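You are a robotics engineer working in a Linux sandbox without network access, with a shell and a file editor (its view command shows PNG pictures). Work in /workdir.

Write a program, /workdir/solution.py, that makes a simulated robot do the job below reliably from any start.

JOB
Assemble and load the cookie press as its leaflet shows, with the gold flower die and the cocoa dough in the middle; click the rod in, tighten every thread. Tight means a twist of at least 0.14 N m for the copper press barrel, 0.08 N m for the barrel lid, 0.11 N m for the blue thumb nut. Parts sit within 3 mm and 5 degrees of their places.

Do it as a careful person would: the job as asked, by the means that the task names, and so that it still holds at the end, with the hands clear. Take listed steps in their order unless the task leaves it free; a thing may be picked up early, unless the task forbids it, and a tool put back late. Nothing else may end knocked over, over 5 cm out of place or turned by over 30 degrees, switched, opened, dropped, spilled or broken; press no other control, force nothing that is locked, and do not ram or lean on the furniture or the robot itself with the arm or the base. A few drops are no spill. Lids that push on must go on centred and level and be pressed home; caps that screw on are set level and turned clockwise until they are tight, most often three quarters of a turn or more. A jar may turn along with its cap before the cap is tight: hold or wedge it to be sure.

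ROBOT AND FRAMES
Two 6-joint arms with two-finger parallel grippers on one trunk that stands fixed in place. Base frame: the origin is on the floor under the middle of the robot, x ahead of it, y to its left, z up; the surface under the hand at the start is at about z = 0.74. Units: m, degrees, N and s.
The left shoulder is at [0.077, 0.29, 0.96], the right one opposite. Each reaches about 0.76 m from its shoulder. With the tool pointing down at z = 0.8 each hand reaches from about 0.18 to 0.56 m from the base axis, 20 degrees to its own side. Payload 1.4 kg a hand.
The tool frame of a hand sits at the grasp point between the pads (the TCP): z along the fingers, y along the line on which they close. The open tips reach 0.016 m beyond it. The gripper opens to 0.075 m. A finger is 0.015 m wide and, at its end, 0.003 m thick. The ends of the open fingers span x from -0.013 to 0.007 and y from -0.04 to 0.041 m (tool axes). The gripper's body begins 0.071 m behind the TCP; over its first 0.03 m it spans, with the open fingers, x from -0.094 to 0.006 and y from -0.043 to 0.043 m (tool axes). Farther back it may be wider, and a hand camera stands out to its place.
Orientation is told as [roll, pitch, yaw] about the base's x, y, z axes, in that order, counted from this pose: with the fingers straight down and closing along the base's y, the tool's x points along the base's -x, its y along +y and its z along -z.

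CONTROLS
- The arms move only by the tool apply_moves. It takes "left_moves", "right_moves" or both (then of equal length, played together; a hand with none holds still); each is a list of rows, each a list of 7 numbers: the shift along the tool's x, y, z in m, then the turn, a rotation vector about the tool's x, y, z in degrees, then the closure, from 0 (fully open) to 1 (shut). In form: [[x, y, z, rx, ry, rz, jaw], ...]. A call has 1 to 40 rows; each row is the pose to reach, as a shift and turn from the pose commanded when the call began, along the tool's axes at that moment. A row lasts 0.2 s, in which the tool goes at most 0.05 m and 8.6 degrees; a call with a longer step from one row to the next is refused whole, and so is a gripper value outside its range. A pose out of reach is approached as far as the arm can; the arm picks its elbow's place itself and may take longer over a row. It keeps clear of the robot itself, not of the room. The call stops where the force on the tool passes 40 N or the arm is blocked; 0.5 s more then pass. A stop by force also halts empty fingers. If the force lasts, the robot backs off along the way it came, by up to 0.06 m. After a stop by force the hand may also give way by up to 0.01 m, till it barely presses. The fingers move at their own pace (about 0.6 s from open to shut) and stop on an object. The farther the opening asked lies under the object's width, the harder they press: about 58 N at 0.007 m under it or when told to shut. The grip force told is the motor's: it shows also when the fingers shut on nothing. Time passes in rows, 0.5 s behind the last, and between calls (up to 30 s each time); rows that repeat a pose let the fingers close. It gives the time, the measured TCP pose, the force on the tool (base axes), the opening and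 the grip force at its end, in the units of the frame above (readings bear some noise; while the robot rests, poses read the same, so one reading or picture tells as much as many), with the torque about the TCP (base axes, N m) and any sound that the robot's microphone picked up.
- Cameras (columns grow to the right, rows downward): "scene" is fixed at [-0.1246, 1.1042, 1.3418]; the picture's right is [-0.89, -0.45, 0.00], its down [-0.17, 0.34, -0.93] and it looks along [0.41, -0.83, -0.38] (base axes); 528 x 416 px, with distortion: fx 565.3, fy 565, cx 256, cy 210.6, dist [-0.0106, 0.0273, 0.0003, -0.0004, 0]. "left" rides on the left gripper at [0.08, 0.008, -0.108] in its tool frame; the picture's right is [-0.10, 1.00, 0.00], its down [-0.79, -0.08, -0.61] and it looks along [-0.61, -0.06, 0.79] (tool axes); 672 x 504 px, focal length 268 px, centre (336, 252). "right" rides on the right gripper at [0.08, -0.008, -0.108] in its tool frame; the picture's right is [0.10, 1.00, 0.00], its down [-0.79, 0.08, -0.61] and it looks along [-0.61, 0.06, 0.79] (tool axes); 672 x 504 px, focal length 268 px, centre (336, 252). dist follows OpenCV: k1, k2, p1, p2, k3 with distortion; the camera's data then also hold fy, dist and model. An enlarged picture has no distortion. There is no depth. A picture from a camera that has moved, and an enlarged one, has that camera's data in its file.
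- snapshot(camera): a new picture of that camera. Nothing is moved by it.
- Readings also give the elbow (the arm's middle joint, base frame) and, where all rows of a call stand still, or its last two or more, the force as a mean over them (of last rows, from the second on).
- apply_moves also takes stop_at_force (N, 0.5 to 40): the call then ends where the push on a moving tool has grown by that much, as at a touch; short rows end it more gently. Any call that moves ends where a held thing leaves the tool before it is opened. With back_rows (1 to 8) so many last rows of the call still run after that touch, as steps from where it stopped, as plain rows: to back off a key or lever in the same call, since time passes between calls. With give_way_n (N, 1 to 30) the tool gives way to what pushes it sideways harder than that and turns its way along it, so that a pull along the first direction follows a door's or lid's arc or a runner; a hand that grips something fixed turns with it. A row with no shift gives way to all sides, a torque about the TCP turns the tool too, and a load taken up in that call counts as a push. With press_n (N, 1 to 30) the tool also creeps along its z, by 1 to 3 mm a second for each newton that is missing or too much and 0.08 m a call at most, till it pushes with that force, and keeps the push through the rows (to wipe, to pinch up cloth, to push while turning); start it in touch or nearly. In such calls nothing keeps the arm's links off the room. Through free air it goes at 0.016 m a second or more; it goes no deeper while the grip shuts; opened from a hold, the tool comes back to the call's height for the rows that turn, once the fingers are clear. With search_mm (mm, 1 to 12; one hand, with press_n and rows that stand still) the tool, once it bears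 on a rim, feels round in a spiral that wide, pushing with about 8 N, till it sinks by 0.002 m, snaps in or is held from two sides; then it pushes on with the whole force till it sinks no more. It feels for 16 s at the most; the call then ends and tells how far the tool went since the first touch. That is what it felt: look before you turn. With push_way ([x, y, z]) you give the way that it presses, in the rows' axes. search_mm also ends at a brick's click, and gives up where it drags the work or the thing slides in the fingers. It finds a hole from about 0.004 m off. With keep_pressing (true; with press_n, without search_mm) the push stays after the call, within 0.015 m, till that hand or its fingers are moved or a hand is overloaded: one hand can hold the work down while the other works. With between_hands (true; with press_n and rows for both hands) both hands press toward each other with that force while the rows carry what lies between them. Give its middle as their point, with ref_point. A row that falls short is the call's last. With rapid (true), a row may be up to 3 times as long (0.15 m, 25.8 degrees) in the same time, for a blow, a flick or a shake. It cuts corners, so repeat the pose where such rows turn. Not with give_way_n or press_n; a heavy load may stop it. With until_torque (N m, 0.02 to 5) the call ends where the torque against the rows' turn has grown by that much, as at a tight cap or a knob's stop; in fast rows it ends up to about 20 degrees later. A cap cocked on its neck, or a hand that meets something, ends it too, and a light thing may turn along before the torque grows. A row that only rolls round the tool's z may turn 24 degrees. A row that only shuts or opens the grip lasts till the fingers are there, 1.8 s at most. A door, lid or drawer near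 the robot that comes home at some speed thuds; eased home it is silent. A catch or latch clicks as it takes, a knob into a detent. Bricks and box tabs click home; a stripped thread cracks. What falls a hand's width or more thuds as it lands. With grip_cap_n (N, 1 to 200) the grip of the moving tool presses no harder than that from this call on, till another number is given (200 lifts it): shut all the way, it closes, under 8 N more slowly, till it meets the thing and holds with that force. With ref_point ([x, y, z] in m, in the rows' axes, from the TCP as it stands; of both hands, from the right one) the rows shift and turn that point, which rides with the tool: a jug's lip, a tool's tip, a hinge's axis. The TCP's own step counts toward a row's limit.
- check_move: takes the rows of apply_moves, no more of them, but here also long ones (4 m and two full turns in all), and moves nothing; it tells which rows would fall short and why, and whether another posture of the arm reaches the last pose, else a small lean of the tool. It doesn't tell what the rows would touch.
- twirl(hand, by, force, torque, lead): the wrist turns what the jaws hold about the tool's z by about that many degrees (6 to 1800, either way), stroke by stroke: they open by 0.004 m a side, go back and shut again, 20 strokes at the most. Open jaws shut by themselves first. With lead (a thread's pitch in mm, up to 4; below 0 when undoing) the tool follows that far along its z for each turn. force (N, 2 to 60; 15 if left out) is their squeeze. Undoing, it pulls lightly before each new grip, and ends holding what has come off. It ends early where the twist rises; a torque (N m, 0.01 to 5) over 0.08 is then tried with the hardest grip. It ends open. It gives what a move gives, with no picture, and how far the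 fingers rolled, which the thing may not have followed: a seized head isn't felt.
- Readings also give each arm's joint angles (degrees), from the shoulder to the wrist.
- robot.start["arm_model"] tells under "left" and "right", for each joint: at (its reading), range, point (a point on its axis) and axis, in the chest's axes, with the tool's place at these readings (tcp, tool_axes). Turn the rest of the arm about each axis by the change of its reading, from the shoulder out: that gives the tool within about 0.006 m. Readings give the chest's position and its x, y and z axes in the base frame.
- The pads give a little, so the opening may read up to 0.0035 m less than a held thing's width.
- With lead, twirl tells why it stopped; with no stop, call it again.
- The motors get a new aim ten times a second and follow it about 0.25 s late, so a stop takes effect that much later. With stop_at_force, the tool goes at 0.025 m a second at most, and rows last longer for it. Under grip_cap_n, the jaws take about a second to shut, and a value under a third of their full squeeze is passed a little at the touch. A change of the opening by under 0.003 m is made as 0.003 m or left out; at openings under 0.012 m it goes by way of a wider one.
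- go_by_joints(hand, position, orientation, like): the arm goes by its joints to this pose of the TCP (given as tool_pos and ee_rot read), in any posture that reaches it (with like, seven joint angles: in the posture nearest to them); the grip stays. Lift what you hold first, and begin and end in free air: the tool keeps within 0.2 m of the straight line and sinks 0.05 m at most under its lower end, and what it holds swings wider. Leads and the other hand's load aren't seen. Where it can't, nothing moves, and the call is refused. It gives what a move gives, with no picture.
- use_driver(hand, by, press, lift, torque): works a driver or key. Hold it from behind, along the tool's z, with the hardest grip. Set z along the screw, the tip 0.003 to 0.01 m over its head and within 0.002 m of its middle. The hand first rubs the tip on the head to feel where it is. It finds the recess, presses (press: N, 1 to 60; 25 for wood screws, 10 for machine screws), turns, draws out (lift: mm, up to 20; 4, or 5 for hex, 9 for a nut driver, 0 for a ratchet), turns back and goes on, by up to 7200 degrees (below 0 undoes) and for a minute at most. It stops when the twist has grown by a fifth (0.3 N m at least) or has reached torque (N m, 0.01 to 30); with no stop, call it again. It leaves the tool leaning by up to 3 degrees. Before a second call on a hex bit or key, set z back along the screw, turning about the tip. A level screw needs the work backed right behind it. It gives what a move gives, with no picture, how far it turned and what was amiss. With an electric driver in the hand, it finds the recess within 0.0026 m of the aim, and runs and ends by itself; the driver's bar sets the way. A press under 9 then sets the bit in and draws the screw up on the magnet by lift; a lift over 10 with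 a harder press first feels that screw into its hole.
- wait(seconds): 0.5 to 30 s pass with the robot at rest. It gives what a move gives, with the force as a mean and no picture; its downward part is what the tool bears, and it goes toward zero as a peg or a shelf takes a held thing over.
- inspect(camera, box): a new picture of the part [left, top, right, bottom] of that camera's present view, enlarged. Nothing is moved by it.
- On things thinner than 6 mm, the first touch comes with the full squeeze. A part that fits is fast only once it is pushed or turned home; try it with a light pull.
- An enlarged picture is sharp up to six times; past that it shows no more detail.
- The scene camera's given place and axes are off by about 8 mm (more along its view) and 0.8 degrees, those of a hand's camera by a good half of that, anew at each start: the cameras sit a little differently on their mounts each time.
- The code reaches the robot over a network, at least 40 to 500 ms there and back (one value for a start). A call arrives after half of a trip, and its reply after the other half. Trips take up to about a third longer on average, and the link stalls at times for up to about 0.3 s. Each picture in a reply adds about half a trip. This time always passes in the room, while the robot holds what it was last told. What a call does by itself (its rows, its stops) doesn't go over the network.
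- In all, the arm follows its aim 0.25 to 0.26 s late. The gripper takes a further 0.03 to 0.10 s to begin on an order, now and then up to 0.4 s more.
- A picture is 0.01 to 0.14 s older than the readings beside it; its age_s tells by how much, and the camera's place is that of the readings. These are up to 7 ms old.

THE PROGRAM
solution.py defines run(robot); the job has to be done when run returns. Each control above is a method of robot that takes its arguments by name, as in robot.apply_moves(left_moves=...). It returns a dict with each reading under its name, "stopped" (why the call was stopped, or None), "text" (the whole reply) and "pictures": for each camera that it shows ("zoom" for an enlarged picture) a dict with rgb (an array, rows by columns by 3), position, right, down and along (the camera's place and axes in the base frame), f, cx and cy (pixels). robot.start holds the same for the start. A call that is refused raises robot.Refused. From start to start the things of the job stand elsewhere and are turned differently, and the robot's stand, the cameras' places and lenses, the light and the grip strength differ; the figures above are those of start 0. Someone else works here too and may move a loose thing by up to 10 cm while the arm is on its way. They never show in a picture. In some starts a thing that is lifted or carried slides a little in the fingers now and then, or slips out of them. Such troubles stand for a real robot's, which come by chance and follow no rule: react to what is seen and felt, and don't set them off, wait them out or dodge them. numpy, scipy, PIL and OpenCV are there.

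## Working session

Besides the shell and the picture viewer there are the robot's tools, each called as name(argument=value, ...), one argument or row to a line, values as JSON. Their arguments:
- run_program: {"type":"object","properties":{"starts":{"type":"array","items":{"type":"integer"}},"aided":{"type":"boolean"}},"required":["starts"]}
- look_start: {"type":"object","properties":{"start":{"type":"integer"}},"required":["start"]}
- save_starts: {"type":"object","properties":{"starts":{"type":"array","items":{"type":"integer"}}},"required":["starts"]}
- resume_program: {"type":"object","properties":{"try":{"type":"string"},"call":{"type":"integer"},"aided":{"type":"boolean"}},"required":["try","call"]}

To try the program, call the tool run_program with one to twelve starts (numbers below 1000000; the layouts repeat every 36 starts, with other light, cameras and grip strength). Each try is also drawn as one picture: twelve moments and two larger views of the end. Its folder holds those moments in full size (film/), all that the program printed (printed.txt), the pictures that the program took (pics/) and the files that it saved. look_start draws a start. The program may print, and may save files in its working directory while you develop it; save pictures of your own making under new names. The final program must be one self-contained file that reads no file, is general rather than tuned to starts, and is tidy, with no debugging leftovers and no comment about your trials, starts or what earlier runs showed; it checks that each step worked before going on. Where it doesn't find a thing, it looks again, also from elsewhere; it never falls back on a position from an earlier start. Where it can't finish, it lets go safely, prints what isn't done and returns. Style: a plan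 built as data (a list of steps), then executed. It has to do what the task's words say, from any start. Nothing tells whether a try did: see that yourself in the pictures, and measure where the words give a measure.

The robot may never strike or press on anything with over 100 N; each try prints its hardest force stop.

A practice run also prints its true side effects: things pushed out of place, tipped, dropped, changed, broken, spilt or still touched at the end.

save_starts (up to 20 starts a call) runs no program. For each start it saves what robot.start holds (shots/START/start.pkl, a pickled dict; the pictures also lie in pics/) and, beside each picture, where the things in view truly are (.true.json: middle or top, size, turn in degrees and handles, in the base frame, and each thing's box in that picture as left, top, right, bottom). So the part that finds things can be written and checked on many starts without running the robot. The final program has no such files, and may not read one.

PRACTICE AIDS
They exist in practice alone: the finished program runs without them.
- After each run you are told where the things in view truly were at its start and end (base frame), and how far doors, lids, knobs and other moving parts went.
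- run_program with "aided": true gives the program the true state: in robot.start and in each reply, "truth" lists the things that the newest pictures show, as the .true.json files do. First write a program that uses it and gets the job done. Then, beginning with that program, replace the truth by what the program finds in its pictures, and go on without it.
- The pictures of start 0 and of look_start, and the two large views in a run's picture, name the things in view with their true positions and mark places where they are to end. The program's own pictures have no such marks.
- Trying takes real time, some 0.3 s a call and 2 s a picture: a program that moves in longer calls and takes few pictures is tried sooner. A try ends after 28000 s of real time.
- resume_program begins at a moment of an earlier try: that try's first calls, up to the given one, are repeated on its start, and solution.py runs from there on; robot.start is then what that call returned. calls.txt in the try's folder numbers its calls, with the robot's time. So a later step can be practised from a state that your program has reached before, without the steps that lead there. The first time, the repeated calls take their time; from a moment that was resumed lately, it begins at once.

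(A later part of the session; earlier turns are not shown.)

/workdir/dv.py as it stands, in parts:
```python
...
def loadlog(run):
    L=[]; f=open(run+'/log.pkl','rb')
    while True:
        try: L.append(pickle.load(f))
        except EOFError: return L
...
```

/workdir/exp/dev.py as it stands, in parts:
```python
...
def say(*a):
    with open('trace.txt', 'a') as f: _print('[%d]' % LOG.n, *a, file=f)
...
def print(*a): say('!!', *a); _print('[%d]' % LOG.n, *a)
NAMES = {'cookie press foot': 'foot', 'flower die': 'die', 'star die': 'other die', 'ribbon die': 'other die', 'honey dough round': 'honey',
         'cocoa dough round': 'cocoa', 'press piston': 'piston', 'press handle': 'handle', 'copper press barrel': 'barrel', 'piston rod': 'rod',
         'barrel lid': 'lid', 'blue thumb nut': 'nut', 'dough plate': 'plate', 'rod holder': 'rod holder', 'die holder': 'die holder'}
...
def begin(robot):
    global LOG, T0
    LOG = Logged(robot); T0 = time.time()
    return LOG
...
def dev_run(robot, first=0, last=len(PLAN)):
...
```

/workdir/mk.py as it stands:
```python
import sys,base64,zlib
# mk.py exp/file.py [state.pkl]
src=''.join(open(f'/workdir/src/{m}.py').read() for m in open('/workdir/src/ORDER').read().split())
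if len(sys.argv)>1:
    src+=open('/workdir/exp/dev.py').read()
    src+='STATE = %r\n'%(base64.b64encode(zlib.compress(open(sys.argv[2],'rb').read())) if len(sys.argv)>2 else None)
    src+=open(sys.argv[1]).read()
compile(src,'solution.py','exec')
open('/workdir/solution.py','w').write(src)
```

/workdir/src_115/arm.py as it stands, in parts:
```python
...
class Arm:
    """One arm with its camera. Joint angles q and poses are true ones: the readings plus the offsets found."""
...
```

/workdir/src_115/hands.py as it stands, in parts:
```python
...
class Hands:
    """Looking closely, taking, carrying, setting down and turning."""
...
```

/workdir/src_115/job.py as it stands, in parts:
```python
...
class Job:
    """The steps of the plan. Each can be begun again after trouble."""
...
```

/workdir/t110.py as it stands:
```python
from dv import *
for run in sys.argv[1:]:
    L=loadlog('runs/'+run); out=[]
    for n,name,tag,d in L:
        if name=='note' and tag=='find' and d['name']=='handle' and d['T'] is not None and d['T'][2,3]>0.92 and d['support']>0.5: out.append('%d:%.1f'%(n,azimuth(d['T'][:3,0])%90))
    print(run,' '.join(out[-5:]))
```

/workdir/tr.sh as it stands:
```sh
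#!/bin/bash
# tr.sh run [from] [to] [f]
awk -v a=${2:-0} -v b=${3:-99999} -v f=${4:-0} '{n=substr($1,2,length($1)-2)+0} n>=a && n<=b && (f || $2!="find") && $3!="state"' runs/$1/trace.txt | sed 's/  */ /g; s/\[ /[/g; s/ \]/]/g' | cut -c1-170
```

```bash
cd /workdir && cat src/planner.py
```

```text
# --- Choosing arms, grasps and places ---------------------------------------------------------------------------------

# Tool poses, counted from the foot, in which a hand holds the rod from the side.
HOLDS = np.array([pose(0.158 * UP, hand_axes(yaw, -lean)) @ pose([0, 0, -0.008])
                  for yaw in range(0, 360, 10) for lean in (86, 92)])
HOLD_WAY = 0.06


def azimuth(way):
    return math.degrees(math.atan2(way[1], way[0]))


class Move:
    """One way to carry a part: the arm, the part's pose as it is taken, the grasp, and the pose it is brought to."""

    def __init__(self, cost, arm=None, start=None, grasp=None, end=None):
        self.cost, self.arm, self.start, self.grasp, self.end = cost, arm, start, grasp, end


class Planner:
    """Chooses arms, grasps and places."""

    def __init__(self, world):
        self.world = world
        self.site = None

    def awkwardness(self, arm, tools, rise, width, ignore=()):
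        """A cost for each tool pose; infinite where it, or the pose that much above it, is out of the question."""
        flat = tools.reshape(-1, 4, 4)
        both = np.stack([flat, flat + pose(rise * UP) - np.eye(4)])
        q, room = arm.chain.solve(both)
        room = room.min(0)
        sight = np.linspace(PAD, arm.mount[:3, 3], 8)[1:5]
        cost = np.full(len(flat), np.inf)
        fit = np.flatnonzero((room > 0.05) & (flat[:, 2, 2] < 0.1))
        if len(fit):
            clear = self.world.clearance(arm, q[:, fit], width, ignore=ignore, alone=True).min(0)
            lean = np.degrees(np.arccos(-flat[fit, 2, 2].clip(-1, 1)))
            camera = (both[1, fit] @ arm.mount)[:, 0, 3]
            farther = both[1, fit]
            farther[:, :2, 3] += 0.01 * unit(farther[:, :2, 3] - arm.base[:2])
            points = carried(flat[fit], sight)
            blind = np.any([other.distance(points).min(1) < 0.003 for other in self.world.standing(ignore)], 0)
            tight = 0.02 / np.maximum(clear, 0.001) + 0.15 / room[fit] + 6 * (arm.chain.solve(farther)[1] < 0.03)
            bent = (lean / 20) ** 2 + 0.3 * q[0, fit, 5] ** 2 + 0.7 * (q[0, fit, 4] - math.pi / 2) ** 2
            cost[fit] = np.where(clear > 0.003, tight + bent + 100 * np.maximum(0.18 - camera, 0) + 3 * blind, np.inf)
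        for goal in self.world.shunned:
            cost += 8 * (np.linalg.norm((both - goal)[..., :3, :] * [1, 1, 1, 20], axis=(-1, -2)).min(0) < 0.7)
        return cost.reshape(tools.shape[:-2])

    def handling(self, arm, thing, T):
        """For each of the part's grasps: the cost of holding it at T, and the best turn of T about its own axis."""
        part = PARTS[thing.name]
        poses = T @ part.turns
        ignore = [thing] + (self.world.pressed if self.world.on_press(thing.middle(T)) else [])
        cost = self.awkwardness(arm, poses @ part.grasps[:, None], part.rise, opening_for(thing), ignore) + part.dislike
        return cost.min(1), poses[np.arange(len(poses)), cost.argmin(1)]

    def fitting(self, arm, thing, ends):
        """For each of the part's grasps: the cost of putting it into the press, and the best pose at its entry."""
        part = PARTS[thing.name]
        rise = max(self.world.top() - ends[0, 2, 3], 0) + 0.012
        cost = self.awkwardness(arm, ends @ part.grasps[:, None], rise, part.opening, [thing] + self.world.pressed)
        cost[~part.fit] = np.inf
        return cost.min(1), ends[cost.argmin(1)]

    def best_move(self, thing, starts, ends):
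        """The cheapest pairing of what handling or fitting gave for each arm."""
        moves = [Move(here[k] + there[k], arm, start[k], grasp, end[k])
                 for arm, (here, start), (there, end) in zip(self.world.arms, starts, ends)
                 for k, grasp in enumerate(PARTS[thing.name].grasps)]
        return min(moves, key=lambda move: move.cost)

    def each_arm(self, method, *arguments):
        return [method(arm, *arguments) for arm in self.world.arms]

    def free_spots(self, thing, obstacles, margin, edge, spacing):
        """Points of the table that keep a margin from the obstacles, and a distance from its edge."""
        points = GRID[::spacing, ::spacing].reshape(-1, 2)
        points = np.c_[points, np.full(len(points), TABLE + 0.003)]
        room = np.min([other.distance(points) for other in obstacles if other is not thing], 0)
        return points[(self.world.inside(points) > edge) & (room > margin)] - 0.003 * UP

    def lies(self, thing, worker):
        """Poses on free spots of the table, handy for the working arm, in which a part can be left."""
        half = {"barrel": 0.03, "handle": 0.03}.get(thing.name, thing.body[0][0].radius)
        spots = self.free_spots(thing, self.world.standing(), half + 0.018, half + 0.033, 6)
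        spots = spots[np.linalg.norm(spots - self.site, axis=1) > 0.09 + half]
        far = [np.linalg.norm(spots - arm.base, axis=1) for arm in (worker, self.world.other(worker))]
        order, chosen = np.argsort(np.abs(far[0] - 0.4) + np.maximum(far[1] - 0.48, 0) * 0.5), []
        for spot in spots[order]:
            if len(chosen) < 14 and all(np.linalg.norm(spot - other) > 0.035 for other in chosen):
                chosen.append(spot)
        if thing.name not in ("barrel", "handle"):
            return [pose(spot) for spot in chosen]
        flat = LOOKS[thing.name].lies[0]
        yaws = np.arange(-90, 91, 30)
        found = [T @ flat for spot in chosen for T in spun(pose(spot), azimuth(worker.base - spot) + yaws)]
        others = self.world.standing([thing])
        return [T for T in found if min(other.distance(thing.corners(T)).min() for other in others) > 0.012
                and self.world.inside(thing.corners(T)).min() > 0.025]

    def detour(self, thing, worker, ends):
        """The best move to a free spot from which the part can be brought to the ends; its cost counts both legs."""
        starts, best = self.each_arm(self.handling, thing, thing.T), Move(np.inf)
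        for lie in self.lies(thing, worker):
            there = self.each_arm(self.handling, thing, lie)
            move = self.best_move(thing, starts, there)
            move.cost = 3.5 + 0.3 * move.cost + self.best_move(thing, there, ends).cost
            best = min(best, move, key=lambda move: move.cost)
        return best

    def way_off(self, thing, worker):
        """The best move to any free spot."""
        grasps = PARTS[thing.name].grasps
        return self.detour(thing, worker, [(np.zeros(len(grasps)), grasps)] * 2)

    def free_way(self, arm, thing, length):
        """The level shift of that length that leaves most room to a hand, and to a thing that may come along."""
        ways = length * np.array([heading(angle) for angle in range(0, 360, 30)])
        ignore = [thing, arm.held] + (self.world.pressed if thing in self.world.pressed else [])
        corners = thing.corners() + ways[:, None]
        room = np.min([other.distance(corners) for other in self.world.standing(ignore)], 0)
        room = np.minimum(room, self.world.inside(corners)).min(1)
        costs = self.awkwardness(arm, np.array([shifted(arm.tool, way) for way in ways]), 0, arm.width, ignore)
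        return ways[np.argmin(np.minimum(costs, 100) + 0.1 / np.maximum(room, 0.001))]

    def sweep(self, arm, thing, point, other=None, margin=0.002):
        """The widest range of yaws, clockwise, through which a hand can turn a part at a point.

        other gives the joint angles of the other arm if it is near."""
        yaws = azimuth(point - arm.base) + np.arange(140, -141, -5)
        q, room = arm.chain.solve(spun(pose(point), yaws) @ THREADS[thing.name].grasp)
        width = PARTS[thing.name].opening
        ignore = [thing] + [near for near in self.world.standing()
                            if np.linalg.norm((near.middle() - point)[:2]) < 0.03]
        good = (room > 0.03 + 6 * margin) & (self.world.clearance(arm, q, width, ignore=ignore, alone=True) > 0.012)
        if other is not None:
            good &= self.world.apart(arm, q, width, other) > 0.012
        runs, count = ndimage.label(good)
        return yaws[runs == np.argmax(np.bincount(runs[good]))][1:-1] if count else yaws[:0]

    def hold(self, worker, point, handles, margin=0.002):
        """For each yaw of the handle: the cost and the pose of the other hand's best hold of the rod.

        The fingers pass under the handle only from its side."""
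        holder, nut = self.world.other(worker), self.world.named("nut")
        tools, costs = pose(point) @ HOLDS, np.full(len(HOLDS), np.inf)
        q, room = holder.chain.solve(np.stack([tools @ pose([0, 0, -back]) for back in (0, 0.02, HOLD_WAY)]))
        gone = [thing for thing in self.world.things if thing.name in PARTS]
        for k in np.flatnonzero(room.min(0) > 0.03 + 3 * margin):
            clear = self.world.clearance(holder, q[:, k], PARTS["rod"].opening, ignore=gone, alone=True).min()
            strokes = self.sweep(worker, nut, point + PARTS["nut"].rest * UP, q[0, k], margin) if clear > margin else []
            if len(strokes) > 8 + 500 * margin:
                bent = 0.7 * (q[0, k, 4] - math.pi / 2) ** 2
                costs[k] = 80 / len(strokes) + 0.15 / room[:, k].min() + 0.01 / clear + bent
        askew = np.abs(wrap(np.subtract.outer(handles, [azimuth(tool[:3, 2]) for tool in tools]) + 90, 180))
        costs = np.where(askew < 30, costs + (askew / 18) ** 2, np.inf)
        return costs.min(1), tools[costs.argmin(1)]

    def worst_hold(self, worker, site):
        """The cost of holding the rod at a site, however its square comes to be turned; more where room is scant."""
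        for margin, penalty in ((0.01, 0), (0.004, 6)):
            cost = self.hold(worker, site, np.arange(0, 180, 10), margin)[0].reshape(2, -1).min(0).max()
            if np.isfinite(cost):
                break
        return cost + penalty

    def reach(self, thing, worker, parts, site=None):
        """The cost of taking a part when its turn comes: with those before it gone, and the press at the site.

        The rod cannot be put down on the way, so the same hand has to get it into the press."""
        world, now = self.world, self.world.things
        world.things = [other for other in now if other.name != "foot" and other not in parts[:parts.index(thing)]]
        if site is not None:
            world.things.append(Thing("press", pose(site), [FOOT] if thing.name in ("die", "barrel") else WHOLE_PRESS))
        costs = []
        for arm in world.arms:
            cost = self.handling(arm, thing, thing.T)[0]
            if thing.name == "rod" and site is not None:
                ends = pose(site + PARTS["rod"].entry * UP) @ TURNS @ PARTS["rod"].grasps[:, None]
                fitting = self.awkwardness(arm, ends, 0.02, 0.02, world.things[-1:]).min(1)
                cost = cost + fitting - 4 * (arm is not worker)
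            costs.append(cost.min() + 4 * (arm is not worker))
        world.things = now
        return min(*costs, np.inf if thing.name == "rod" and site is not None else 60)

    def choose_site(self):
        """Where the press is built, by which arm, and the parts that have to be cleared away from there first."""
        world = self.world
        foot = world.named("foot")
        parts = [thing for name in list(PARTS)[1:] for thing in world.things if thing.name == name]
        loose = [thing for thing in parts if thing.name in LOOSE]
        spots = self.free_spots(foot, [thing for thing in world.things if thing not in loose], 0.052, 0.052, 4)
        crowd = sum(np.clip((0.1 - thing.distance(spots + 0.005 * UP)) / 0.03, 0, 1.5) for thing in loose)
        ranked = []
        for worker in world.arms:
            far = [np.linalg.norm((spots - arm.base)[:, :2], axis=1) for arm in (worker, world.other(worker))]
            cost = (((far[0] - 0.3) / 0.035) ** 2 + (np.maximum(0.54 - far[1], 0) / 0.03) ** 2
                    + (np.maximum(far[1] - 0.68, 0) / 0.03) ** 2)
            cost += np.maximum(0.3 - spots[:, 0], 0) / 0.03 + np.maximum(0.08 - world.inside(spots), 0) / 0.02
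            ranked += [(own + more, own, worker, spot) for own, more, spot in zip(cost, crowd, spots) if own < 12]
        workers = {entry[2] for entry in ranked}
        unhindered = {(thing, arm): self.reach(thing, arm, parts) for thing in parts for arm in workers}
        best, tried = (np.inf,), []
        for _, cost, worker, spot in sorted(ranked, key=first):
            if len(tried) >= 14 and np.isfinite(best[0]) or any(np.linalg.norm(spot - other) < 0.02 for other in tried):
                continue
            tried.append(spot)
            cost += self.worst_hold(worker, spot)
            setting = spun(pose(spot), SPINS) @ PARTS["foot"].grasps[1]
            cost += 0.3 * self.awkwardness(worker, setting, 0.03, 0.073, loose + [foot]).min()
            in_the_way = []
            for thing in parts if np.isfinite(cost) else []:
                reach = self.reach(thing, worker, parts, spot)
                hindered = reach > unhindered[thing, worker] + 5 or thing.distance(spot + 0.005 * UP) < 0.062
                if thing in loose and hindered:
                    in_the_way.append(thing)
                cost += 0.4 * (unhindered[thing, worker] + 6 if thing in in_the_way else reach)
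            best = min(best, (cost, spot, worker, in_the_way), key=first)
        if not np.isfinite(best[0]):
            raise Trouble("there is no room to build the press")
        self.site = best[1]
        return best[2:]


def opening_for(thing):
    return 0.06 if thing.name == "handle" else PARTS[thing.name].opening
```

```bash
cd /workdir && for r in 115_start145 114_start106 115_start140 115_start141 115_start142; do echo "=== $r"; grep -n "state 1[456]" runs/$r/trace.txt; n=$(grep "state 16" runs/$r/trace.txt | sed 's/^\[\([0-9]*\)\].*/\1/'); ./tr.sh $r $n | tail -9; python3 t110.py $r; done
```

```text
=== 115_start145
281:[614] == state 14 t 886 real 900 s
312:[671] == state 15 t 949 real 960 s
331:[703] == state 16 t 991 real 1013 s
[842] twist nut asked 125 screwed 1742 result None tq [-0.06 0.16 0.03] F [2. -0.6 1.5] w 24.6
[852] twist nut asked 125 screwed 1867 result None tq [0.02 -0.02 0.] F [-1.7 1.4 -1.1] w 24.3
[861] twist nut asked 125 screwed 1991 result None tq [0.12 -0.05 0.04] F [0.9 -1.2 -0.4] w 24.6
[870] twist nut asked 125 screwed 2116 result None tq [0.03 -0.09 0.05] F [1.5 0.2 0.] w 24.6
[891] twist nut asked 70 screwed 2184 result None tq [0.02 0.04 0.2] F [-2.8 -0.1 0.1] w 24.9
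[906] twist nut asked 70 screwed 2202 result 0.295 tq [-0.08 0.05 -0.02] F [1.4 0.5 0.] w 24.6
[914] level nut 206.5 tilt 0.9
[914] == step 17 leave press
[916] !! done t 1277 real 1903
115_start145 638:60.8 646:61.0 652:61.0 655:60.9 671:60.2
=== 114_start106
316:[699] == state 14 t 896 real 1148 s
354:[785] == state 15 t 1000 real 1268 s
373:[813] == state 16 t 1032 real 1313 s
[936] twist nut asked 140 screwed 1813 result None tq [0.15 -0.2 0.05] F [-0.9 0.9 0.1] w 24.8
[945] twist nut asked 140 screwed 1953 result None tq [-0.08 0.02 0.05] F [3.6 -0.1 1.] w 24.6
[954] twist nut asked 140 screwed 2092 result None tq [-0.08 0.21 0.04] F [4.8 -0.1 0.5] w 25.1
[963] twist nut asked 28 screwed 2119 result None tq [-0.09 -0.18 0.08] F [-5.2 1. -0.1] w 24.8
[984] twist nut asked 70 screwed 2189 result None tq [-0.22 0.11 0.11] F [3.9 0.3 1.9] w 25.1
[1001] twist nut asked 70 screwed 2227 result 0.265 tq [-0.08 -0.04 -0.05] F [-0.5 0.5 -0.3] w 24.6
[1009] level nut 206.1 tilt 0.7
[1009] == step 17 leave press
[1011] !! done t 1288 real 2203
114_start106 748:58.4 757:58.2 763:58.5 769:58.4 785:58.4
=== 115_start140
273:[585] == state 14 t 801 real 843 s
290:[620] == state 15 t 845 real 892 s
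312:[654] == state 16 t 884 real 935 s
[731] twist nut asked 185 screwed 1475 result None tq [-0.04 -0.01 0.04] F [0.5 1.3 0.5] w 24.5
[739] twist nut asked 185 screwed 1660 result None tq [0.03 0.11 0.03] F [4.9 -1.1 1.8] w 24.8
[747] twist nut asked 185 screwed 1844 result None tq [-0.05 0.09 0.04] F [2.1 1.6 1.4] w 24.8
[757] twist nut asked 185 screwed 2028 result None tq [-0.08 0.11 0.06] F [2.8 0.4 1.7] w 24.8
[766] twist nut asked 92 screwed 2120 result None tq [0.05 0.07 0.04] F [3. 0.2 1.9] w 24.5
[789] twist nut asked 70 screwed 2187 result 0.38 tq [-0.05 -0.06 0.02] F [-2.9 1. 0.8] w 24.8
[797] level nut 205.8 tilt 1.6
[797] == step 17 leave press
[800] !! done t 1098 real 1682
115_start140 598:43.0 604:44.4 620:43.3
=== 115_start141
287:[573] == state 14 t 1010 real 1039 s
314:[640] == state 15 t 1140 real 1172 s
333:[667] == state 16 t 1184 real 1228 s
[806] twist nut asked 115 screwed 1717 result None tq [-0.21 0.06 0.03] F [1.8 1.7 1.1] w 24.7
[814] twist nut asked 115 screwed 1831 result None tq [-0.16 0. 0.06] F [-4.5 1.3 -0.6] w 24.7
[822] twist nut asked 115 screwed 1946 result None tq [-0.17 -0.03 0.07] F [-2.8 3.3 -0.5] w 25.2
[830] twist nut asked 115 screwed 2060 result None tq [-0.03 0.09 0.07] F [-1.3 0.1 -0.5] w 25.0
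[838] twist nut asked 60 screwed 2120 result None tq [-0.04 -0.07 0.06] F [-3.5 0.5 0.2] w 25.0
[854] twist nut asked 70 screwed 2153 result 0.255 tq [-0.11 0.02 -0.02] F [0.8 0.9 -0.1] w 25.0
[862] level nut 206.0 tilt 1.9
[862] == step 17 leave press
[864] !! done t 1514 real 2264
115_start141 616:85.7 621:85.9 624:86.3 640:85.9
=== 115_start142
293:[650] == state 14 t 860 real 886 s
320:[712] == state 15 t 944 real 959 s
336:[739] == state 16 t 976 real 1003 s
[867] twist nut asked 135 screwed 1748 result None tq [-0.14 0.08 0.06] F [2.5 -0.3 1.2] w 25.1
[877] twist nut asked 135 screwed 1883 result None tq [0.01 -0.14 0.08] F [0.6 1.3 0.5] w 24.3
[886] twist nut asked 135 screwed 2017 result None tq [-0.15 0.21 0.05] F [5.3 0.1 1.6] w 25.1
[894] twist nut asked 103 screwed 2120 result None tq [-0.06 0.04 0.05] F [-1.1 0.2 1.9] w 25.1
[916] twist nut asked 70 screwed 2187 result None tq [-0.04 -0.01 0.25] F [-3.7 0.9 0.1] w 24.3
[929] twist nut asked 70 screwed 2205 result 0.295 tq [-0.22 0. -0.06] F [1.3 1.2 1.4] w 24.3
[937] level nut 207.3 tilt 2.3
[937] == step 17 leave press
[939] !! done t 1233 real 1805
115_start142 687:60.5 693:61.0 696:61.0 712:60.8
```

```bash
cd /workdir && cat src/shapes.py | sed -n 1,200p | grep -n -i -A6 "^HANDLE\|^SQUARE\|^SHAFT\|^STUD\|^NUT\|^LID"; ls start0 start0/pics; ls v | head -40
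```

```text
33:SHAFT = Turned([(0, 0), (5, 0), (5, 71.9), (0, 71.9)], [1, 2], [1])
34:SQUARE = prism(rectangle(7.07, 7.07), 72, 82, uprights=True, floor=False)
35:STUD = Turned([(0, 82.1), (2.85, 82.1), (2.85, 84.5), (2.85, 92.5), (2, 94), (0, 94)], [4], [2, 3])
36:LID = Turned([(25, 0), (27, 0), (28.2, 1.5), (28.2, 12.8), (26.7, 15.4), (10.9, 15.4), (9.9, 22.3), (6.5, 22.3),
37-              (5.6, 21.3), (5.6, 12), (25, 12)], [4, 5, 6, 7, 8], [2], soft=[1, 2, 3])
38:HANDLE = prism(rounded(88, 20, 8), 0, 12, [rectangle(9, 9)])
39:NUT = Turned([(0, 0), (11.5, 0), (12.6, 1.5), (12.6, 12.7), (11.5, 14.7), (6, 16.8), (0, 17)],
40-             [], [2], soft=[1, 2, 3, 4, 5])
41-PLATE = Turned([(0, 0), (62, 0), (83, 8), (83, 11), (76, 11), (60, 3.7), (0, 3.7)], [3], [])
42-ROD_HOLDER = prism(rectangle(56, 56), 0, 32, uprights=True)
43-DIE_HOLDER = prism(rectangle(236, 60), 0, 12, uprights=True)
44-SHELF = prism(rectangle(320, 920), 800, 850)
start0:
pics

start0/pics:
000_left.json
000_left.png
000_right.json
000_right.png
000_scene.json
000_scene.png
C.pkl
a.png
b.png
c.png
fr.npy
```

```bash
cd /workdir && cat > t130.py <<'E'
from dv import *
for run in sys.argv[1:]:
    L=loadlog('runs/'+run)
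    n16=int([l for l in open('runs/'+run+'/trace.txt') if 'state 16' in l][0].split(']')[0][1:])
    S=[(n,d) for n,name,tag,d in L if name=='note' and tag=='send' and n>n16]
    R={n:d for n,name,tag,d in L if name not in('note',) and n>n16}
    tw=[int(l.split(']')[0][1:]) for l in open('runs/'+run+'/trace.txt') if 'twist nut' in l]
    k=[i for i,l in enumerate(l for l in open('runs/'+run+'/trace.txt') if 'twist nut' in l) if 'asked 70' in l]
    a=tw[k[0]-1] if k else tw[-3]
    side=[d['side'] for n,d in S if n==tw[-1]][0]; o='left' if side=='right' else 'right'
    print('==',run,side)
    out=[]
    for n in sorted(R):
        r=R[n]
        if a<n<=tw[-1] and side+'_torque' in r:
            if r[side+'_width']>0.03: 
                if out and out[-1]!='|': out.append('|')
                continue
            out.append('%.0f:%.2f/%.2f(%.1f)'%(r[side+'_ee_rot'][2],r[side+'_torque'][2],r[o+'_torque'][2],r[o+'_width']*1000))
    print(' '.join(out))
E
python3 t130.py 115_start145 114_start106 115_start140 115_start141 115_start142 115_start143 115_start144 115_start146
```

```text
== 115_start145 left
-32:0.00/0.02(8.7) | 64:0.00/0.04(8.7) 60:0.03/0.03(8.7) 55:0.04/-0.08(8.7) 50:0.05/-0.01(8.7) 45:0.07/-0.03(8.7) 40:0.06/-0.04(8.7) 35:0.06/-0.05(9.0) 30:0.04/-0.02(8.7) 25:0.07/0.03(8.7) 20:0.04/-0.01(8.7) 15:0.04/0.01(8.7) 10:0.04/-0.02(8.7) 6:0.07/-0.05(8.7) 1:0.15/-0.06(8.7) -4:0.20/-0.12(8.7) -4:0.04/-0.03(8.7) | 65:-0.04/-0.04(8.7) 61:0.15/-0.13(8.7) 56:0.20/-0.17(8.7) 51:0.27/-0.18(8.7) 51:0.22/-0.19(8.7) 47:0.29/-0.26(8.7) 46:0.30/-0.21(8.7) 47:-0.02/-0.06(8.7)
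== 114_start106 left
23:0.02/0.01(8.7) | 72:0.02/-0.02(8.7) 67:0.08/-0.05(8.7) 63:0.08/0.03(8.7) 57:0.07/-0.03(8.7) 52:0.03/0.00(8.7) 48:0.06/-0.04(8.7) 43:0.14/-0.07(8.7) 38:0.07/-0.04(8.7) 32:0.10/-0.02(8.7) 27:0.08/-0.02(8.7) 22:0.04/-0.05(8.7) 18:0.07/-0.05(8.7) 13:0.05/-0.03(8.7) 8:0.06/-0.03(8.7) 3:0.11/-0.01(8.7) 3:0.06/0.00(8.7) | 72:0.01/0.04(8.7) 68:0.09/-0.01(8.7) 62:0.07/-0.03(8.7) 58:0.05/-0.03(8.7) 53:0.05/-0.05(8.7) 48:0.07/-0.06(8.7) 44:0.12/-0.08(8.7) 39:0.21/-0.14(8.7) 34:0.27/-0.17(8.7) 34:0.26/-0.20(8.7) 35:-0.05/-0.01(8.7)
== 115_start140 left
-24:0.02/-0.02(8.8) | 56:-0.02/-0.02(8.8) 52:0.03/-0.04(8.8) 47:0.07/-0.08(8.8) 42:0.05/-0.02(8.8) 37:0.05/-0.05(8.8) 32:0.04/-0.03(8.8) 28:0.18/-0.16(8.8) 23:0.16/-0.14(8.8) 18:0.15/-0.13(8.8) 13:0.21/-0.15(8.8) 8:0.21/-0.15(8.8) 3:0.13/-0.13(8.8) -2:0.15/-0.15(8.8) -7:0.15/-0.12(8.8) -10:0.44/-0.35(8.8) -11:0.32/-0.26(8.8) -10:0.02/-0.07(8.8)
== 115_start141 left
16:0.05/0.03(8.8) | 80:0.02/0.01(8.8) 76:0.05/0.00(8.8) 70:0.07/-0.03(8.8) 66:0.06/0.02(8.8) 61:0.07/-0.03(8.8) 56:0.11/-0.09(8.8) 52:0.20/-0.14(8.8) 47:0.28/-0.19(8.6) 47:0.23/-0.11(8.6) 47:-0.02/-0.06(8.6)
== 115_start142 left
-13:0.01/0.01(8.7) | 73:0.00/0.01(8.7) 68:0.03/-0.02(8.7) 63:0.06/0.03(8.7) 58:0.05/-0.03(8.7) 54:0.04/-0.02(8.7) 48:0.05/-0.06(8.7) 44:0.11/-0.06(8.7) 39:0.16/-0.12(8.7) 34:0.18/-0.13(8.7) 30:0.19/-0.17(8.7) 25:0.21/-0.18(8.7) 20:0.17/-0.10(8.7) 15:0.25/-0.19(8.7) 10:0.24/-0.22(8.7) 5:0.25/-0.23(8.7) 6:0.00/-0.04(8.7) | 73:0.02/0.00(8.7) 70:0.20/-0.15(8.7) 65:0.18/-0.16(8.7) 60:0.23/-0.21(8.7) 56:0.30/-0.28(8.7) 56:0.29/-0.19(8.7) 56:-0.06/-0.01(8.7)
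== 115_start143 left
-22:-0.01/0.02(8.7) | 75:0.00/0.01(8.7) 70:0.01/-0.05(8.7) 65:0.09/-0.01(8.7) 60:0.08/0.00(8.7) 55:0.06/-0.04(8.7) 50:0.09/0.00(8.7) 45:0.16/-0.08(8.7) 41:0.20/-0.05(8.7) 36:0.15/-0.06(8.7) 31:0.09/-0.05(8.7) 26:0.24/-0.08(9.0) 21:0.17/-0.09(8.7) 16:0.18/-0.08(8.7) 11:0.11/-0.10(9.0) 6:0.17/-0.11(8.7) 6:-0.01/-0.04(8.7) | 74:-0.03/0.01(8.7) 70:0.12/-0.10(8.7) 65:0.12/-0.10(8.7) 60:0.18/-0.11(8.7) 56:0.17/-0.11(8.7) 51:0.11/-0.09(8.7) 46:0.17/-0.09(9.0) 41:0.23/-0.11(9.0) 36:0.18/-0.15(8.7) 31:0.28/-0.26(8.7) 31:0.24/-0.18(8.7) 31:0.01/-0.04(9.0)
== 115_start144 left
22:0.01/-0.05(8.8) | 84:0.05/0.01(8.8) 80:0.06/-0.08(8.8) 75:0.06/-0.01(8.8) 70:0.06/-0.01(8.8) 65:0.12/-0.06(8.8) 60:0.17/-0.13(8.8) 56:0.22/-0.20(8.8) 51:0.25/-0.17(8.6) 46:0.25/-0.18(8.6) 41:0.19/-0.20(8.6) 36:0.23/-0.16(8.8) 31:0.20/-0.18(8.8) 26:0.24/-0.14(8.6) 21:0.19/-0.11(8.6) 16:0.20/-0.08(8.8) 16:0.07/-0.02(8.8) | 84:0.00/0.00(8.8) 81:0.19/-0.12(8.8) 76:0.19/-0.12(8.8) 71:0.31/-0.26(8.8) 71:0.30/-0.23(8.8) 71:0.02/-0.10(8.8)
== 115_start146 left
29:-0.03/-0.02(9.0) | 83:-0.01/0.02(9.0) 78:0.04/-0.03(9.0) 73:0.05/0.04(9.0) 68:0.05/-0.04(9.0) 63:0.11/-0.02(9.0) 59:0.18/-0.09(9.0) 54:0.23/-0.14(9.0) 49:0.24/-0.18(8.6) 44:0.23/-0.23(9.0) 39:0.16/-0.11(8.6) 34:0.22/-0.14(9.0) 29:0.24/-0.20(9.0) 24:0.23/-0.24(9.0) 20:0.28/-0.19(9.0) 20:0.26/-0.20(9.0) 20:0.00/-0.08(9.0)
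```

```bash
cd /workdir && for r in 115_start145 114_start106 115_start142; do ls runs/$r/fit_* | tail -6 | sed 's/.*fit_//; s/.jpg//' | tr '\n' ' '; echo; done; cat fm.py
```

```text
856 865 874 895 913 914 
930 940 949 958 967 988 
881 890 898 920 936 937 
import sys,glob
from PIL import Image
run=sys.argv[1]; ims=[]
for a in sys.argv[2:]:
    f=glob.glob(f'runs/{run}/fit_{int(a):03d}.jpg')+glob.glob(f'runs/{run}/pics/{int(a):03d}_*.png') if not a.startswith('p') else glob.glob(f'runs/{run}/pics/{int(a[1:]):03d}_*.png')
    ims.append(Image.open(f[0]).convert('RGB').resize((672,504)))
c=2 if len(ims)<=4 else 3; r=(len(ims)+c-1)//c; c=min(c,len(ims))
M=Image.new('RGB',(672*c,504*r))
for k,i in enumerate(ims): M.paste(i,(k%c*672,k//c*504))
if c==3: M=M.resize((1500,int(M.height*1500/M.width)))
M.save('v/a.png')
```

```bash
cd /workdir && cat > exp/r130.py <<'E'
def yaws_now(tag):
    LOG.snapshot(camera='scene'); d = {NAMES.get(t['name']): t for t in LOG.truth or []}
    say('   TRUE', tag, *['%s %s z %s t %s' % (n, d[n]['yaw'], d[n]['centre'][2], d[n].get('tilt')) for n in ('foot', 'rod', 'handle', 'nut') if n in d])
_follow = Arm.follow
WATCH = [False]
def follow(self, *a, **kw):
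    _follow(self, *a, **kw)
    if WATCH[0]: yaws_now('tq %.2f' % self.torque[2])
Arm.follow = follow
_twist = Hands.twist
def twist(self, arm, thing, grip, angles, push, limit):
    WATCH[0] = angles[0] == 5
    r = _twist(self, arm, thing, grip, angles, push, limit)
    WATCH[0] = False; yaws_now('after stroke')
    return r
Hands.twist = twist
_tighten = Job.tighten
def tighten(self, *a):
    yaws_now('held'); _tighten(self, *a)
Job.tighten = tighten
def run(robot):
    robot = begin(robot); yaws_now('begin')
    dev_run(robot._r, first=16)
    yaws_now('end')
E
python3 mk.py exp/r130.py runs/115_start145/state_16.pkl
```

```text
(no output)
```

resume_program(
  try="115_start145",
  call=703,
  aided=true,
)

```text
start 145: the program ran to its end; ended at 1277 s after 238 calls; force stops 0; side effects: none; picture: runs/117_start145/film.png
truly, at the start (base frame, m): cookie press foot middle [0.667, 0.067, 0.756], turned 80.0 degrees; flower die middle [0.442, 0.259, 0.763], turned -92.0 degrees; honey dough round middle [0.484, -0.145, 0.759], turned -99.0 degrees; cocoa dough round middle [0.428, -0.1, 0.759], turned -99.0 degrees; honey dough round middle [0.417, -0.17, 0.759], turned -99.0 degrees; press piston middle [0.497, 0.131, 0.753], turned -121.0 degrees; press handle middle [0.467, 0.026, 0.746], turned -175.0 degrees; copper press barrel middle [0.646, 0.234, 0.765], turned -56.0 degrees; piston rod middle [0.595, -0.054, 0.795], turned -67.0 degrees; barrel lid middle [0.465, 0.346, 0.751], turned -107.0 degrees; blue thumb nut middle [0.43, 0.098, 0.748], turned -132.0 degrees; dough plate middle [0.443, -0.138, 0.746], turned -99.0 degrees; star die middle [0.362, 0.262, 0.763], turned -92.0 degrees; die holder middle [0.442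, 0.259, 0.75], turned -92.0 degrees; sugar bee middle [0.595, 0.46, 0.764], turned 0.0 degrees; sugar flower middle [0.595, 0.505, 0.762], turned 0.0 degrees
truly, at the end (base frame, m): cookie press foot middle [0.351, 0.172, 0.756], turned 71.0 degrees; flower die middle [0.351, 0.172, 0.76], turned -127.0 degrees; honey dough round middle [0.351, 0.172, 0.833], turned -29.0 degrees; cocoa dough round middle [0.349, 0.173, 0.804], turned -68.0 degrees; press piston middle [0.351, 0.171, 0.861], turned -114.0 degrees; press handle middle [0.352, 0.172, 0.937], turned 132.0 degrees; piston rod middle [0.351, 0.171, 0.906], turned -49.0 degrees; barrel lid middle [0.351, 0.172, 0.876], turned -125.0 degrees; blue thumb nut middle [0.352, 0.171, 0.952], turned -178.0 degrees; star die middle [0.362, 0.262, 0.763], turned -92.0 degrees; die holder middle [0.442, 0.259, 0.75], turned -92.0 degrees; ribbon die middle [0.522, 0.256, 0.763], turned -92.0 degrees; sugar bee middle [0.595, 0.46, 0.764], turned 0.0 degrees; dough plate middle [0.443, -0.138, 0.746], turned -99.0 degrees; sugar flower middle [0.595, 0.505, 0.762], turned 0.0 degrees; sugar bee middle [0.595, 0.55, 0.764], turned 0.0 degrees
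[939] done t 1277 real 731
```

```bash
cd /workdir && grep "TRUE\|twist" runs/117_start145/trace.txt | cut -c1-190
```

```text
[1]    TRUE begin foot 72.0 z 0.756 t 0 rod -29.0 z 0.906 t 0 handle 151.0 z 0.938 t 0 nut -162.0 z 0.958 t 0
[719]    TRUE held foot 72.0 z 0.756 t 0 rod -29.0 z 0.906 t 0 handle 151.0 z 0.938 t 0 nut -162.0 z 0.958 t 0
[726]   twist nut asked 130 screwed 130 result None tq [-0.03  0.01  0.07] F [1.3 0.8 1.6] w 24.6
[727]    TRUE after stroke foot 72.0 z 0.757 t 0 rod -30.0 z 0.907 t 1 handle 150.0 z 0.938 t 1 nut 68.0 z 0.958 t 1
[736]   twist nut asked 130 screwed 259 result None tq [-0.04  0.02  0.06] F [ 0.1  0.8 -0.4] w 24.9
[737]    TRUE after stroke foot 72.0 z 0.756 t 0 rod -30.0 z 0.907 t 1 handle 150.0 z 0.938 t 1 nut -61.0 z 0.957 t 1
[745]   twist nut asked 130 screwed 389 result None tq [-0.02 -0.05  0.04] F [ 1.8 -0.4 -0.2] w 24.9
[746]    TRUE after stroke foot 72.0 z 0.757 t 0 rod -30.0 z 0.907 t 1 handle 150.0 z 0.938 t 1 nut 169.0 z 0.957 t 1
[755]   twist nut asked 130 screwed 519 result None tq [ 0.04 -0.02  0.03] F [ 2.1 -1.4  1.1] w 24.3
[756]    TRUE after stroke foot 72.0 z 0.756 t 0 rod -30.0 z 0.906 t 1 handle 150.0 z 0.938 t 1 nut 39.0 z 0.957 t 1
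[766]   twist nut asked 130 screwed 648 result None tq [ 0.12 -0.13  0.06] F [ 2.7 -1.9  2.5] w 24.9
[767]    TRUE after stroke foot 72.0 z 0.756 t 0 rod -31.0 z 0.906 t 1 handle 150.0 z 0.938 t 1 nut -90.0 z 0.956 t 1
[776]   twist nut asked 130 screwed 777 result None tq [ 0.   -0.07  0.05] F [0.5 0.7 1.1] w 24.9
[777]    TRUE after stroke foot 72.0 z 0.756 t 0 rod -31.0 z 0.906 t 1 handle 150.0 z 0.938 t 1 nut 140.0 z 0.956 t 1
[785]   twist nut asked 130 screwed 907 result None tq [0.01 0.11 0.06] F [5.1 0.5 1.8] w 24.6
[786]    TRUE after stroke foot 72.0 z 0.756 t 0 rod -31.0 z 0.906 t 1 handle 149.0 z 0.938 t 1 nut 10.0 z 0.956 t 1
[795]   twist nut asked 130 screwed 1036 result None tq [ 0.06 -0.01  0.1 ] F [4.3 0.2 2.3] w 24.6
[796]    TRUE after stroke foot 72.0 z 0.756 t 0 rod -31.0 z 0.906 t 1 handle 149.0 z 0.938 t 1 nut -119.0 z 0.955 t 1
[806]   twist nut asked 130 screwed 1166 result None tq [-0.12  0.    0.05] F [2.4 0.5 0.3] w 24.9
[807]    TRUE after stroke foot 72.0 z 0.757 t 0 rod -31.0 z 0.906 t 1 handle 149.0 z 0.938 t 1 nut 112.0 z 0.955 t 1
[816]   twist nut asked 130 screwed 1295 result None tq [0.04 0.04 0.03] F [ 2.1 -0.7  1.2] w 24.6
[817]    TRUE after stroke foot 72.0 z 0.756 t 0 rod -31.0 z 0.907 t 1 handle 149.0 z 0.938 t 1 nut -18.0 z 0.955 t 1
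[827]   twist nut asked 130 screwed 1425 result None tq [ 0.07 -0.05  0.07] F [ 3.1 -1.   0.3] w 24.6
[828]    TRUE after stroke foot 72.0 z 0.757 t 0 rod -31.0 z 0.907 t 1 handle 149.0 z 0.938 t 1 nut -146.0 z 0.954 t 1
[837]   twist nut asked 130 screwed 1554 result None tq [-0.04 -0.01  0.04] F [ 2.5 -0.6  0.2] w 24.9
[838]    TRUE after stroke foot 71.0 z 0.757 t 0 rod -32.0 z 0.907 t 1 handle 149.0 z 0.938 t 1 nut 85.0 z 0.954 t 1
[848]   twist nut asked 130 screwed 1683 result None tq [ 0.11 -0.1   0.04] F [ 1.  -0.1 -0.3] w 24.6
[849]    TRUE after stroke foot 71.0 z 0.756 t 0 rod -32.0 z 0.907 t 1 handle 148.0 z 0.938 t 1 nut -45.0 z 0.954 t 1
[858]   twist nut asked 130 screwed 1813 result None tq [0.15 0.   0.05] F [ 3.4 -1.1  0.9] w 24.6
[859]    TRUE after stroke foot 71.0 z 0.757 t 0 rod -32.0 z 0.907 t 1 handle 148.0 z 0.938 t 1 nut -174.0 z 0.953 t 1
[868]   twist nut asked 130 screwed 1942 result None tq [ 0.13 -0.09  0.02] F [-0.3  0.7  0.1] w 24.9
[869]    TRUE after stroke foot 71.0 z 0.756 t 0 rod -33.0 z 0.907 t 1 handle 148.0 z 0.938 t 1 nut 57.0 z 0.953 t 1
[879]   twist nut asked 130 screwed 2071 result None tq [ 0.1  -0.14  0.06] F [1.8 0.2 1. ] w 24.9
[880]    TRUE after stroke foot 71.0 z 0.757 t 0 rod -33.0 z 0.907 t 1 handle 148.0 z 0.938 t 1 nut -73.0 z 0.952 t 1
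[888]   twist nut asked 49 screwed 2119 result None tq [-0.07 -0.01  0.07] F [-3.7  3.3  0.3] w 24.9
[889]    TRUE after stroke foot 71.0 z 0.756 t 0 rod -33.0 z 0.906 t 0 handle 148.0 z 0.938 t 0 nut -121.0 z 0.952 t 0
[899]    TRUE tq 0.07 foot 71.0 z 0.756 t 0 rod -33.0 z 0.907 t 0 handle 148.0 z 0.938 t 0 nut -125.0 z 0.952 t 0
[901]    TRUE tq 0.01 foot 71.0 z 0.756 t 0 rod -33.0 z 0.907 t 1 handle 147.0 z 0.938 t 1 nut -130.0 z 0.952 t 1
[903]    TRUE tq 0.05 foot 71.0 z 0.756 t 0 rod -33.0 z 0.907 t 0 handle 147.0 z 0.938 t 0 nut -135.0 z 0.952 t 1
[905]    TRUE tq 0.09 foot 71.0 z 0.756 t 0 rod -33.0 z 0.906 t 1 handle 147.0 z 0.938 t 1 nut -140.0 z 0.952 t 1
[907]    TRUE tq 0.02 foot 71.0 z 0.756 t 0 rod -33.0 z 0.906 t 0 handle 147.0 z 0.938 t 0 nut -145.0 z 0.952 t 0
[909]    TRUE tq 0.13 foot 71.0 z 0.756 t 0 rod -34.0 z 0.907 t 0 handle 146.0 z 0.938 t 0 nut -150.0 z 0.952 t 0
[911]    TRUE tq 0.12 foot 71.0 z 0.756 t 0 rod -39.0 z 0.907 t 0 handle 142.0 z 0.938 t 0 nut -154.0 z 0.952 t 0
[913]    TRUE tq 0.15 foot 71.0 z 0.756 t 0 rod -42.0 z 0.906 t 0 handle 139.0 z 0.938 t 0 nut -159.0 z 0.952 t 0
[915]    TRUE tq 0.16 foot 71.0 z 0.757 t 0 rod -45.0 z 0.906 t 1 handle 135.0 z 0.938 t 1 nut -164.0 z 0.952 t 1
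[917]    TRUE tq 0.19 foot 71.0 z 0.756 t 0 rod -49.0 z 0.906 t 0 handle 132.0 z 0.938 t 0 nut -169.0 z 0.952 t 0
[919]    TRUE tq 0.16 foot 71.0 z 0.756 t 0 rod -54.0 z 0.906 t 0 handle 127.0 z 0.938 t 0 nut -174.0 z 0.952 t 0
[921]    TRUE tq 0.20 foot 71.0 z 0.756 t 0 rod -58.0 z 0.906 t 0 handle 123.0 z 0.938 t 0 nut -179.0 z 0.952 t 0
[923]    TRUE tq 0.19 foot 71.0 z 0.756 t 0 rod -58.0 z 0.906 t 1 handle 122.0 z 0.938 t 1 nut 177.0 z 0.952 t 1
[925]    TRUE tq 0.33 foot 71.0 z 0.756 t 0 rod -59.0 z 0.906 t 1 handle 121.0 z 0.938 t 1 nut 172.0 z 0.952 t 1
[928]    TRUE tq -0.06 foot 71.0 z 0.756 t 0 rod -59.0 z 0.907 t 1 handle 122.0 z 0.938 t 1 nut 172.0 z 0.952 t 1
[928]   twist nut asked 70 screwed 2187 result 0.28500000000000003 tq [-0.17  0.01 -0.06] F [0.5 0.5 0.5] w 24.9
[929]    TRUE after stroke foot 71.0 z 0.756 t 0 rod -59.0 z 0.907 t 1 handle 122.0 z 0.938 t 1 nut 172.0 z 0.952 t 1
[940]    TRUE end foot 71.0 z 0.756 t 0 rod -49.0 z 0.906 t 0 handle 132.0 z 0.937 t 0 nut -178.0 z 0.952 t 0
```

```bash
cd /workdir && cat dv.py; sed -n '/def find(/,/^    def /p' src/world.py; sed -n '/^def locate/,/^def /p' src/edges.py | head -70
```

```text
import sys,json,pickle,glob,os,time
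_S=os.environ.get('SRC','src')
for _m in open(f'/workdir/{_S}/ORDER').read().split(): exec(compile(open(f'/workdir/{_S}/{_m}.py').read(),f'/workdir/{_S}/{_m}.py','exec'))
_s=open('/workdir/exp/dev.py').read(); exec(_s[_s.index('NAMES ='):_s.index('def tell_truth')]); exec(_s[_s.index('def draw'):_s.index('_find =')])
from PIL import Image
np.set_printoptions(precision=2,suppress=True,linewidth=200)
def picdata(f):
    d=json.load(open(f[:-4]+'.json')); d['rgb']=np.array(Image.open(f).convert('RGB')); return d
def loadpic(f):
    d=picdata(f); p=Picture(d); p.T=camera_pose(d); p.name=f
    return p
def loadlog(run):
    L=[]; f=open(run+'/log.pkl','rb')
    while True:
        try: L.append(pickle.load(f))
        except EOFError: return L
class Fake:
    def __init__(s,run):
        s.L=loadlog(run); s.start=dict(s.L[0][3]); s.start['pictures']={h:picdata(f'{run}/pics/000_{h}.png') for h in ('left','right')}
def savemont(imgs,out='v/a.png',cols=3,scale=1):
    if scale!=1: imgs=[cv2.resize(i,None,fx=scale,fy=scale,interpolation=cv2.INTER_AREA) for i in imgs]
    h=max(i.shape[0] for i in imgs); w=max(i.shape[1] for i in imgs); rows=(len(imgs)+cols-1)//cols
    M=np.zeros((h*rows,w*cols,3),np.uint8)
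    for k,i in enumerate(imgs): M[(k//cols)*h:(k//cols)*h+i.shape[0],(k%cols)*w:(k%cols)*w+i.shape[1]]=i
    Image.fromarray(M).save(out)
class Loader(pickle.Unpickler):
    def persistent_load(self, p):
        return None if p[0] in('robot','none') else PARTS[p[1]] if p[0] == 'part' else globals()[p[1]]
def loadstate(f):
    job=Loader(open(f,'rb')).load()[1]; job.__dict__.setdefault('lost', None); job.world.__dict__.setdefault('shunned', []); return job
def picfiles(run,L):
    fs=sorted([f for f in glob.glob(run+'/pics/*.png') if not os.path.basename(f).startswith('000')],key=lambda f:int(os.path.basename(f).split('_')[0]))
    return dict(zip([x[0] for x in L if x[1] in('inspect','snapshot')],fs))
    def find(self, picture, thing, spread, axes=np.eye(3), guess=None, count=3, only=()):
        """Fit a thing, or only some of its shapes, near where it should be. The fit's T is in the base frame.

        spread tells how far it may be off along and about the axes."""
        guess = self.pose_of(thing) if guess is None else guess
        back = inv(picture.T)
        body = [solid for solid in thing.body if not only or solid[0] in only]
        left_out = [solid for solid in thing.solids(back @ guess) if only and solid[0] not in only]
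        covers = self.covers(picture, thing) + left_out
        fit = locate(picture, body, back @ guess, back @ pose(thing.middle(guess), axes), spread, covers, count)
        if fit:
            fit.T = picture.T @ fit.T
        return fit

    def calibrate(self, sightings, pictures):
def locate(picture, body, guess, frame, spread, covers=(), count=3):
    """Fit a rigid body, a list of (shape, pose), to the picture's edges.

    guess is its likely pose; spread gives how far it may be off along and about the axes of frame."""
    spread = np.asarray(spread, float)

    def placed(x):
        T = frame @ pose(x[:3], rot(x[3:])) @ inv(frame) @ guess
        return T, [(shape, T @ at) for shape, at in body]

    fits, solids = [], placed(np.zeros(6))[1]
    expected = visible_edges(picture, solids, covers)
    for shift, step in likely_shifts(picture, solids, expected, frame, spread[:3], count):
        x = np.r_[shift, np.zeros(3)]
        reaches = [int(r) for r in np.rint(np.geomspace(max(2 * step, 2 + picture.zoom), 2, 7))] + [2, 2]
        for k, reach in enumerate(reaches):
            T, solids = placed(x)
            poses = [at for _, at in solids]
            if k in (0, 4):
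                owner, points, tangents = visible_edges(picture, solids, covers)
            if len(owner) < 12:
                break
            pixels, normals = edge_pixels(picture, poses, owner, points, tangents)
            offset, sure = nearest_edges(picture, pixels, normals, reach)
            weight = sure / (1 + (offset / (0.3 * reach)) ** 2)
            seen = np.einsum("nij,nj->ni", np.array(poses)[owner, :3, :3], points) + np.array(poses)[owner, :3, 3]
            pull = np.c_[normals, -np.sum(normals * seen[:, :2], 1) / seen[:, 2]] * picture.f / seen[:, 2:]
            J = np.hstack([pull @ frame[:3, :3], np.cross(seen - apply(frame, x[:3]), pull) @ frame[:3, :3]])
            noise = (0.2 * reach) ** 2 + (6e-5 * picture.f / seen[:, 2].mean()) ** 2
            weight = weight / noise * min(0.5, 60 / len(weight))
            H = J.T @ (weight[:, None] * J) + np.diag(spread ** -2)
            x = x + np.linalg.solve(H, J.T @ (weight * offset) - x / spread ** 2)
        else:
            near = math.hypot(0.85, 1.8e-4 * picture.f / seen[:, 2].mean())
            support = np.sum(sure * np.exp(-0.5 * (offset / near) ** 2)) / max(len(owner), 0.4 * len(expected[0]))
            length = 3.0 * len(owner) * seen[:, 2].mean() / picture.f
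            fits.append(Fit(placed(x)[0], support, length, np.sum((x / spread) ** 2)))
    return best_of(fits)
```

```bash
cd /workdir && python3 fm.py 115_start145 865 874 895 913
```

```text
(no output)
```

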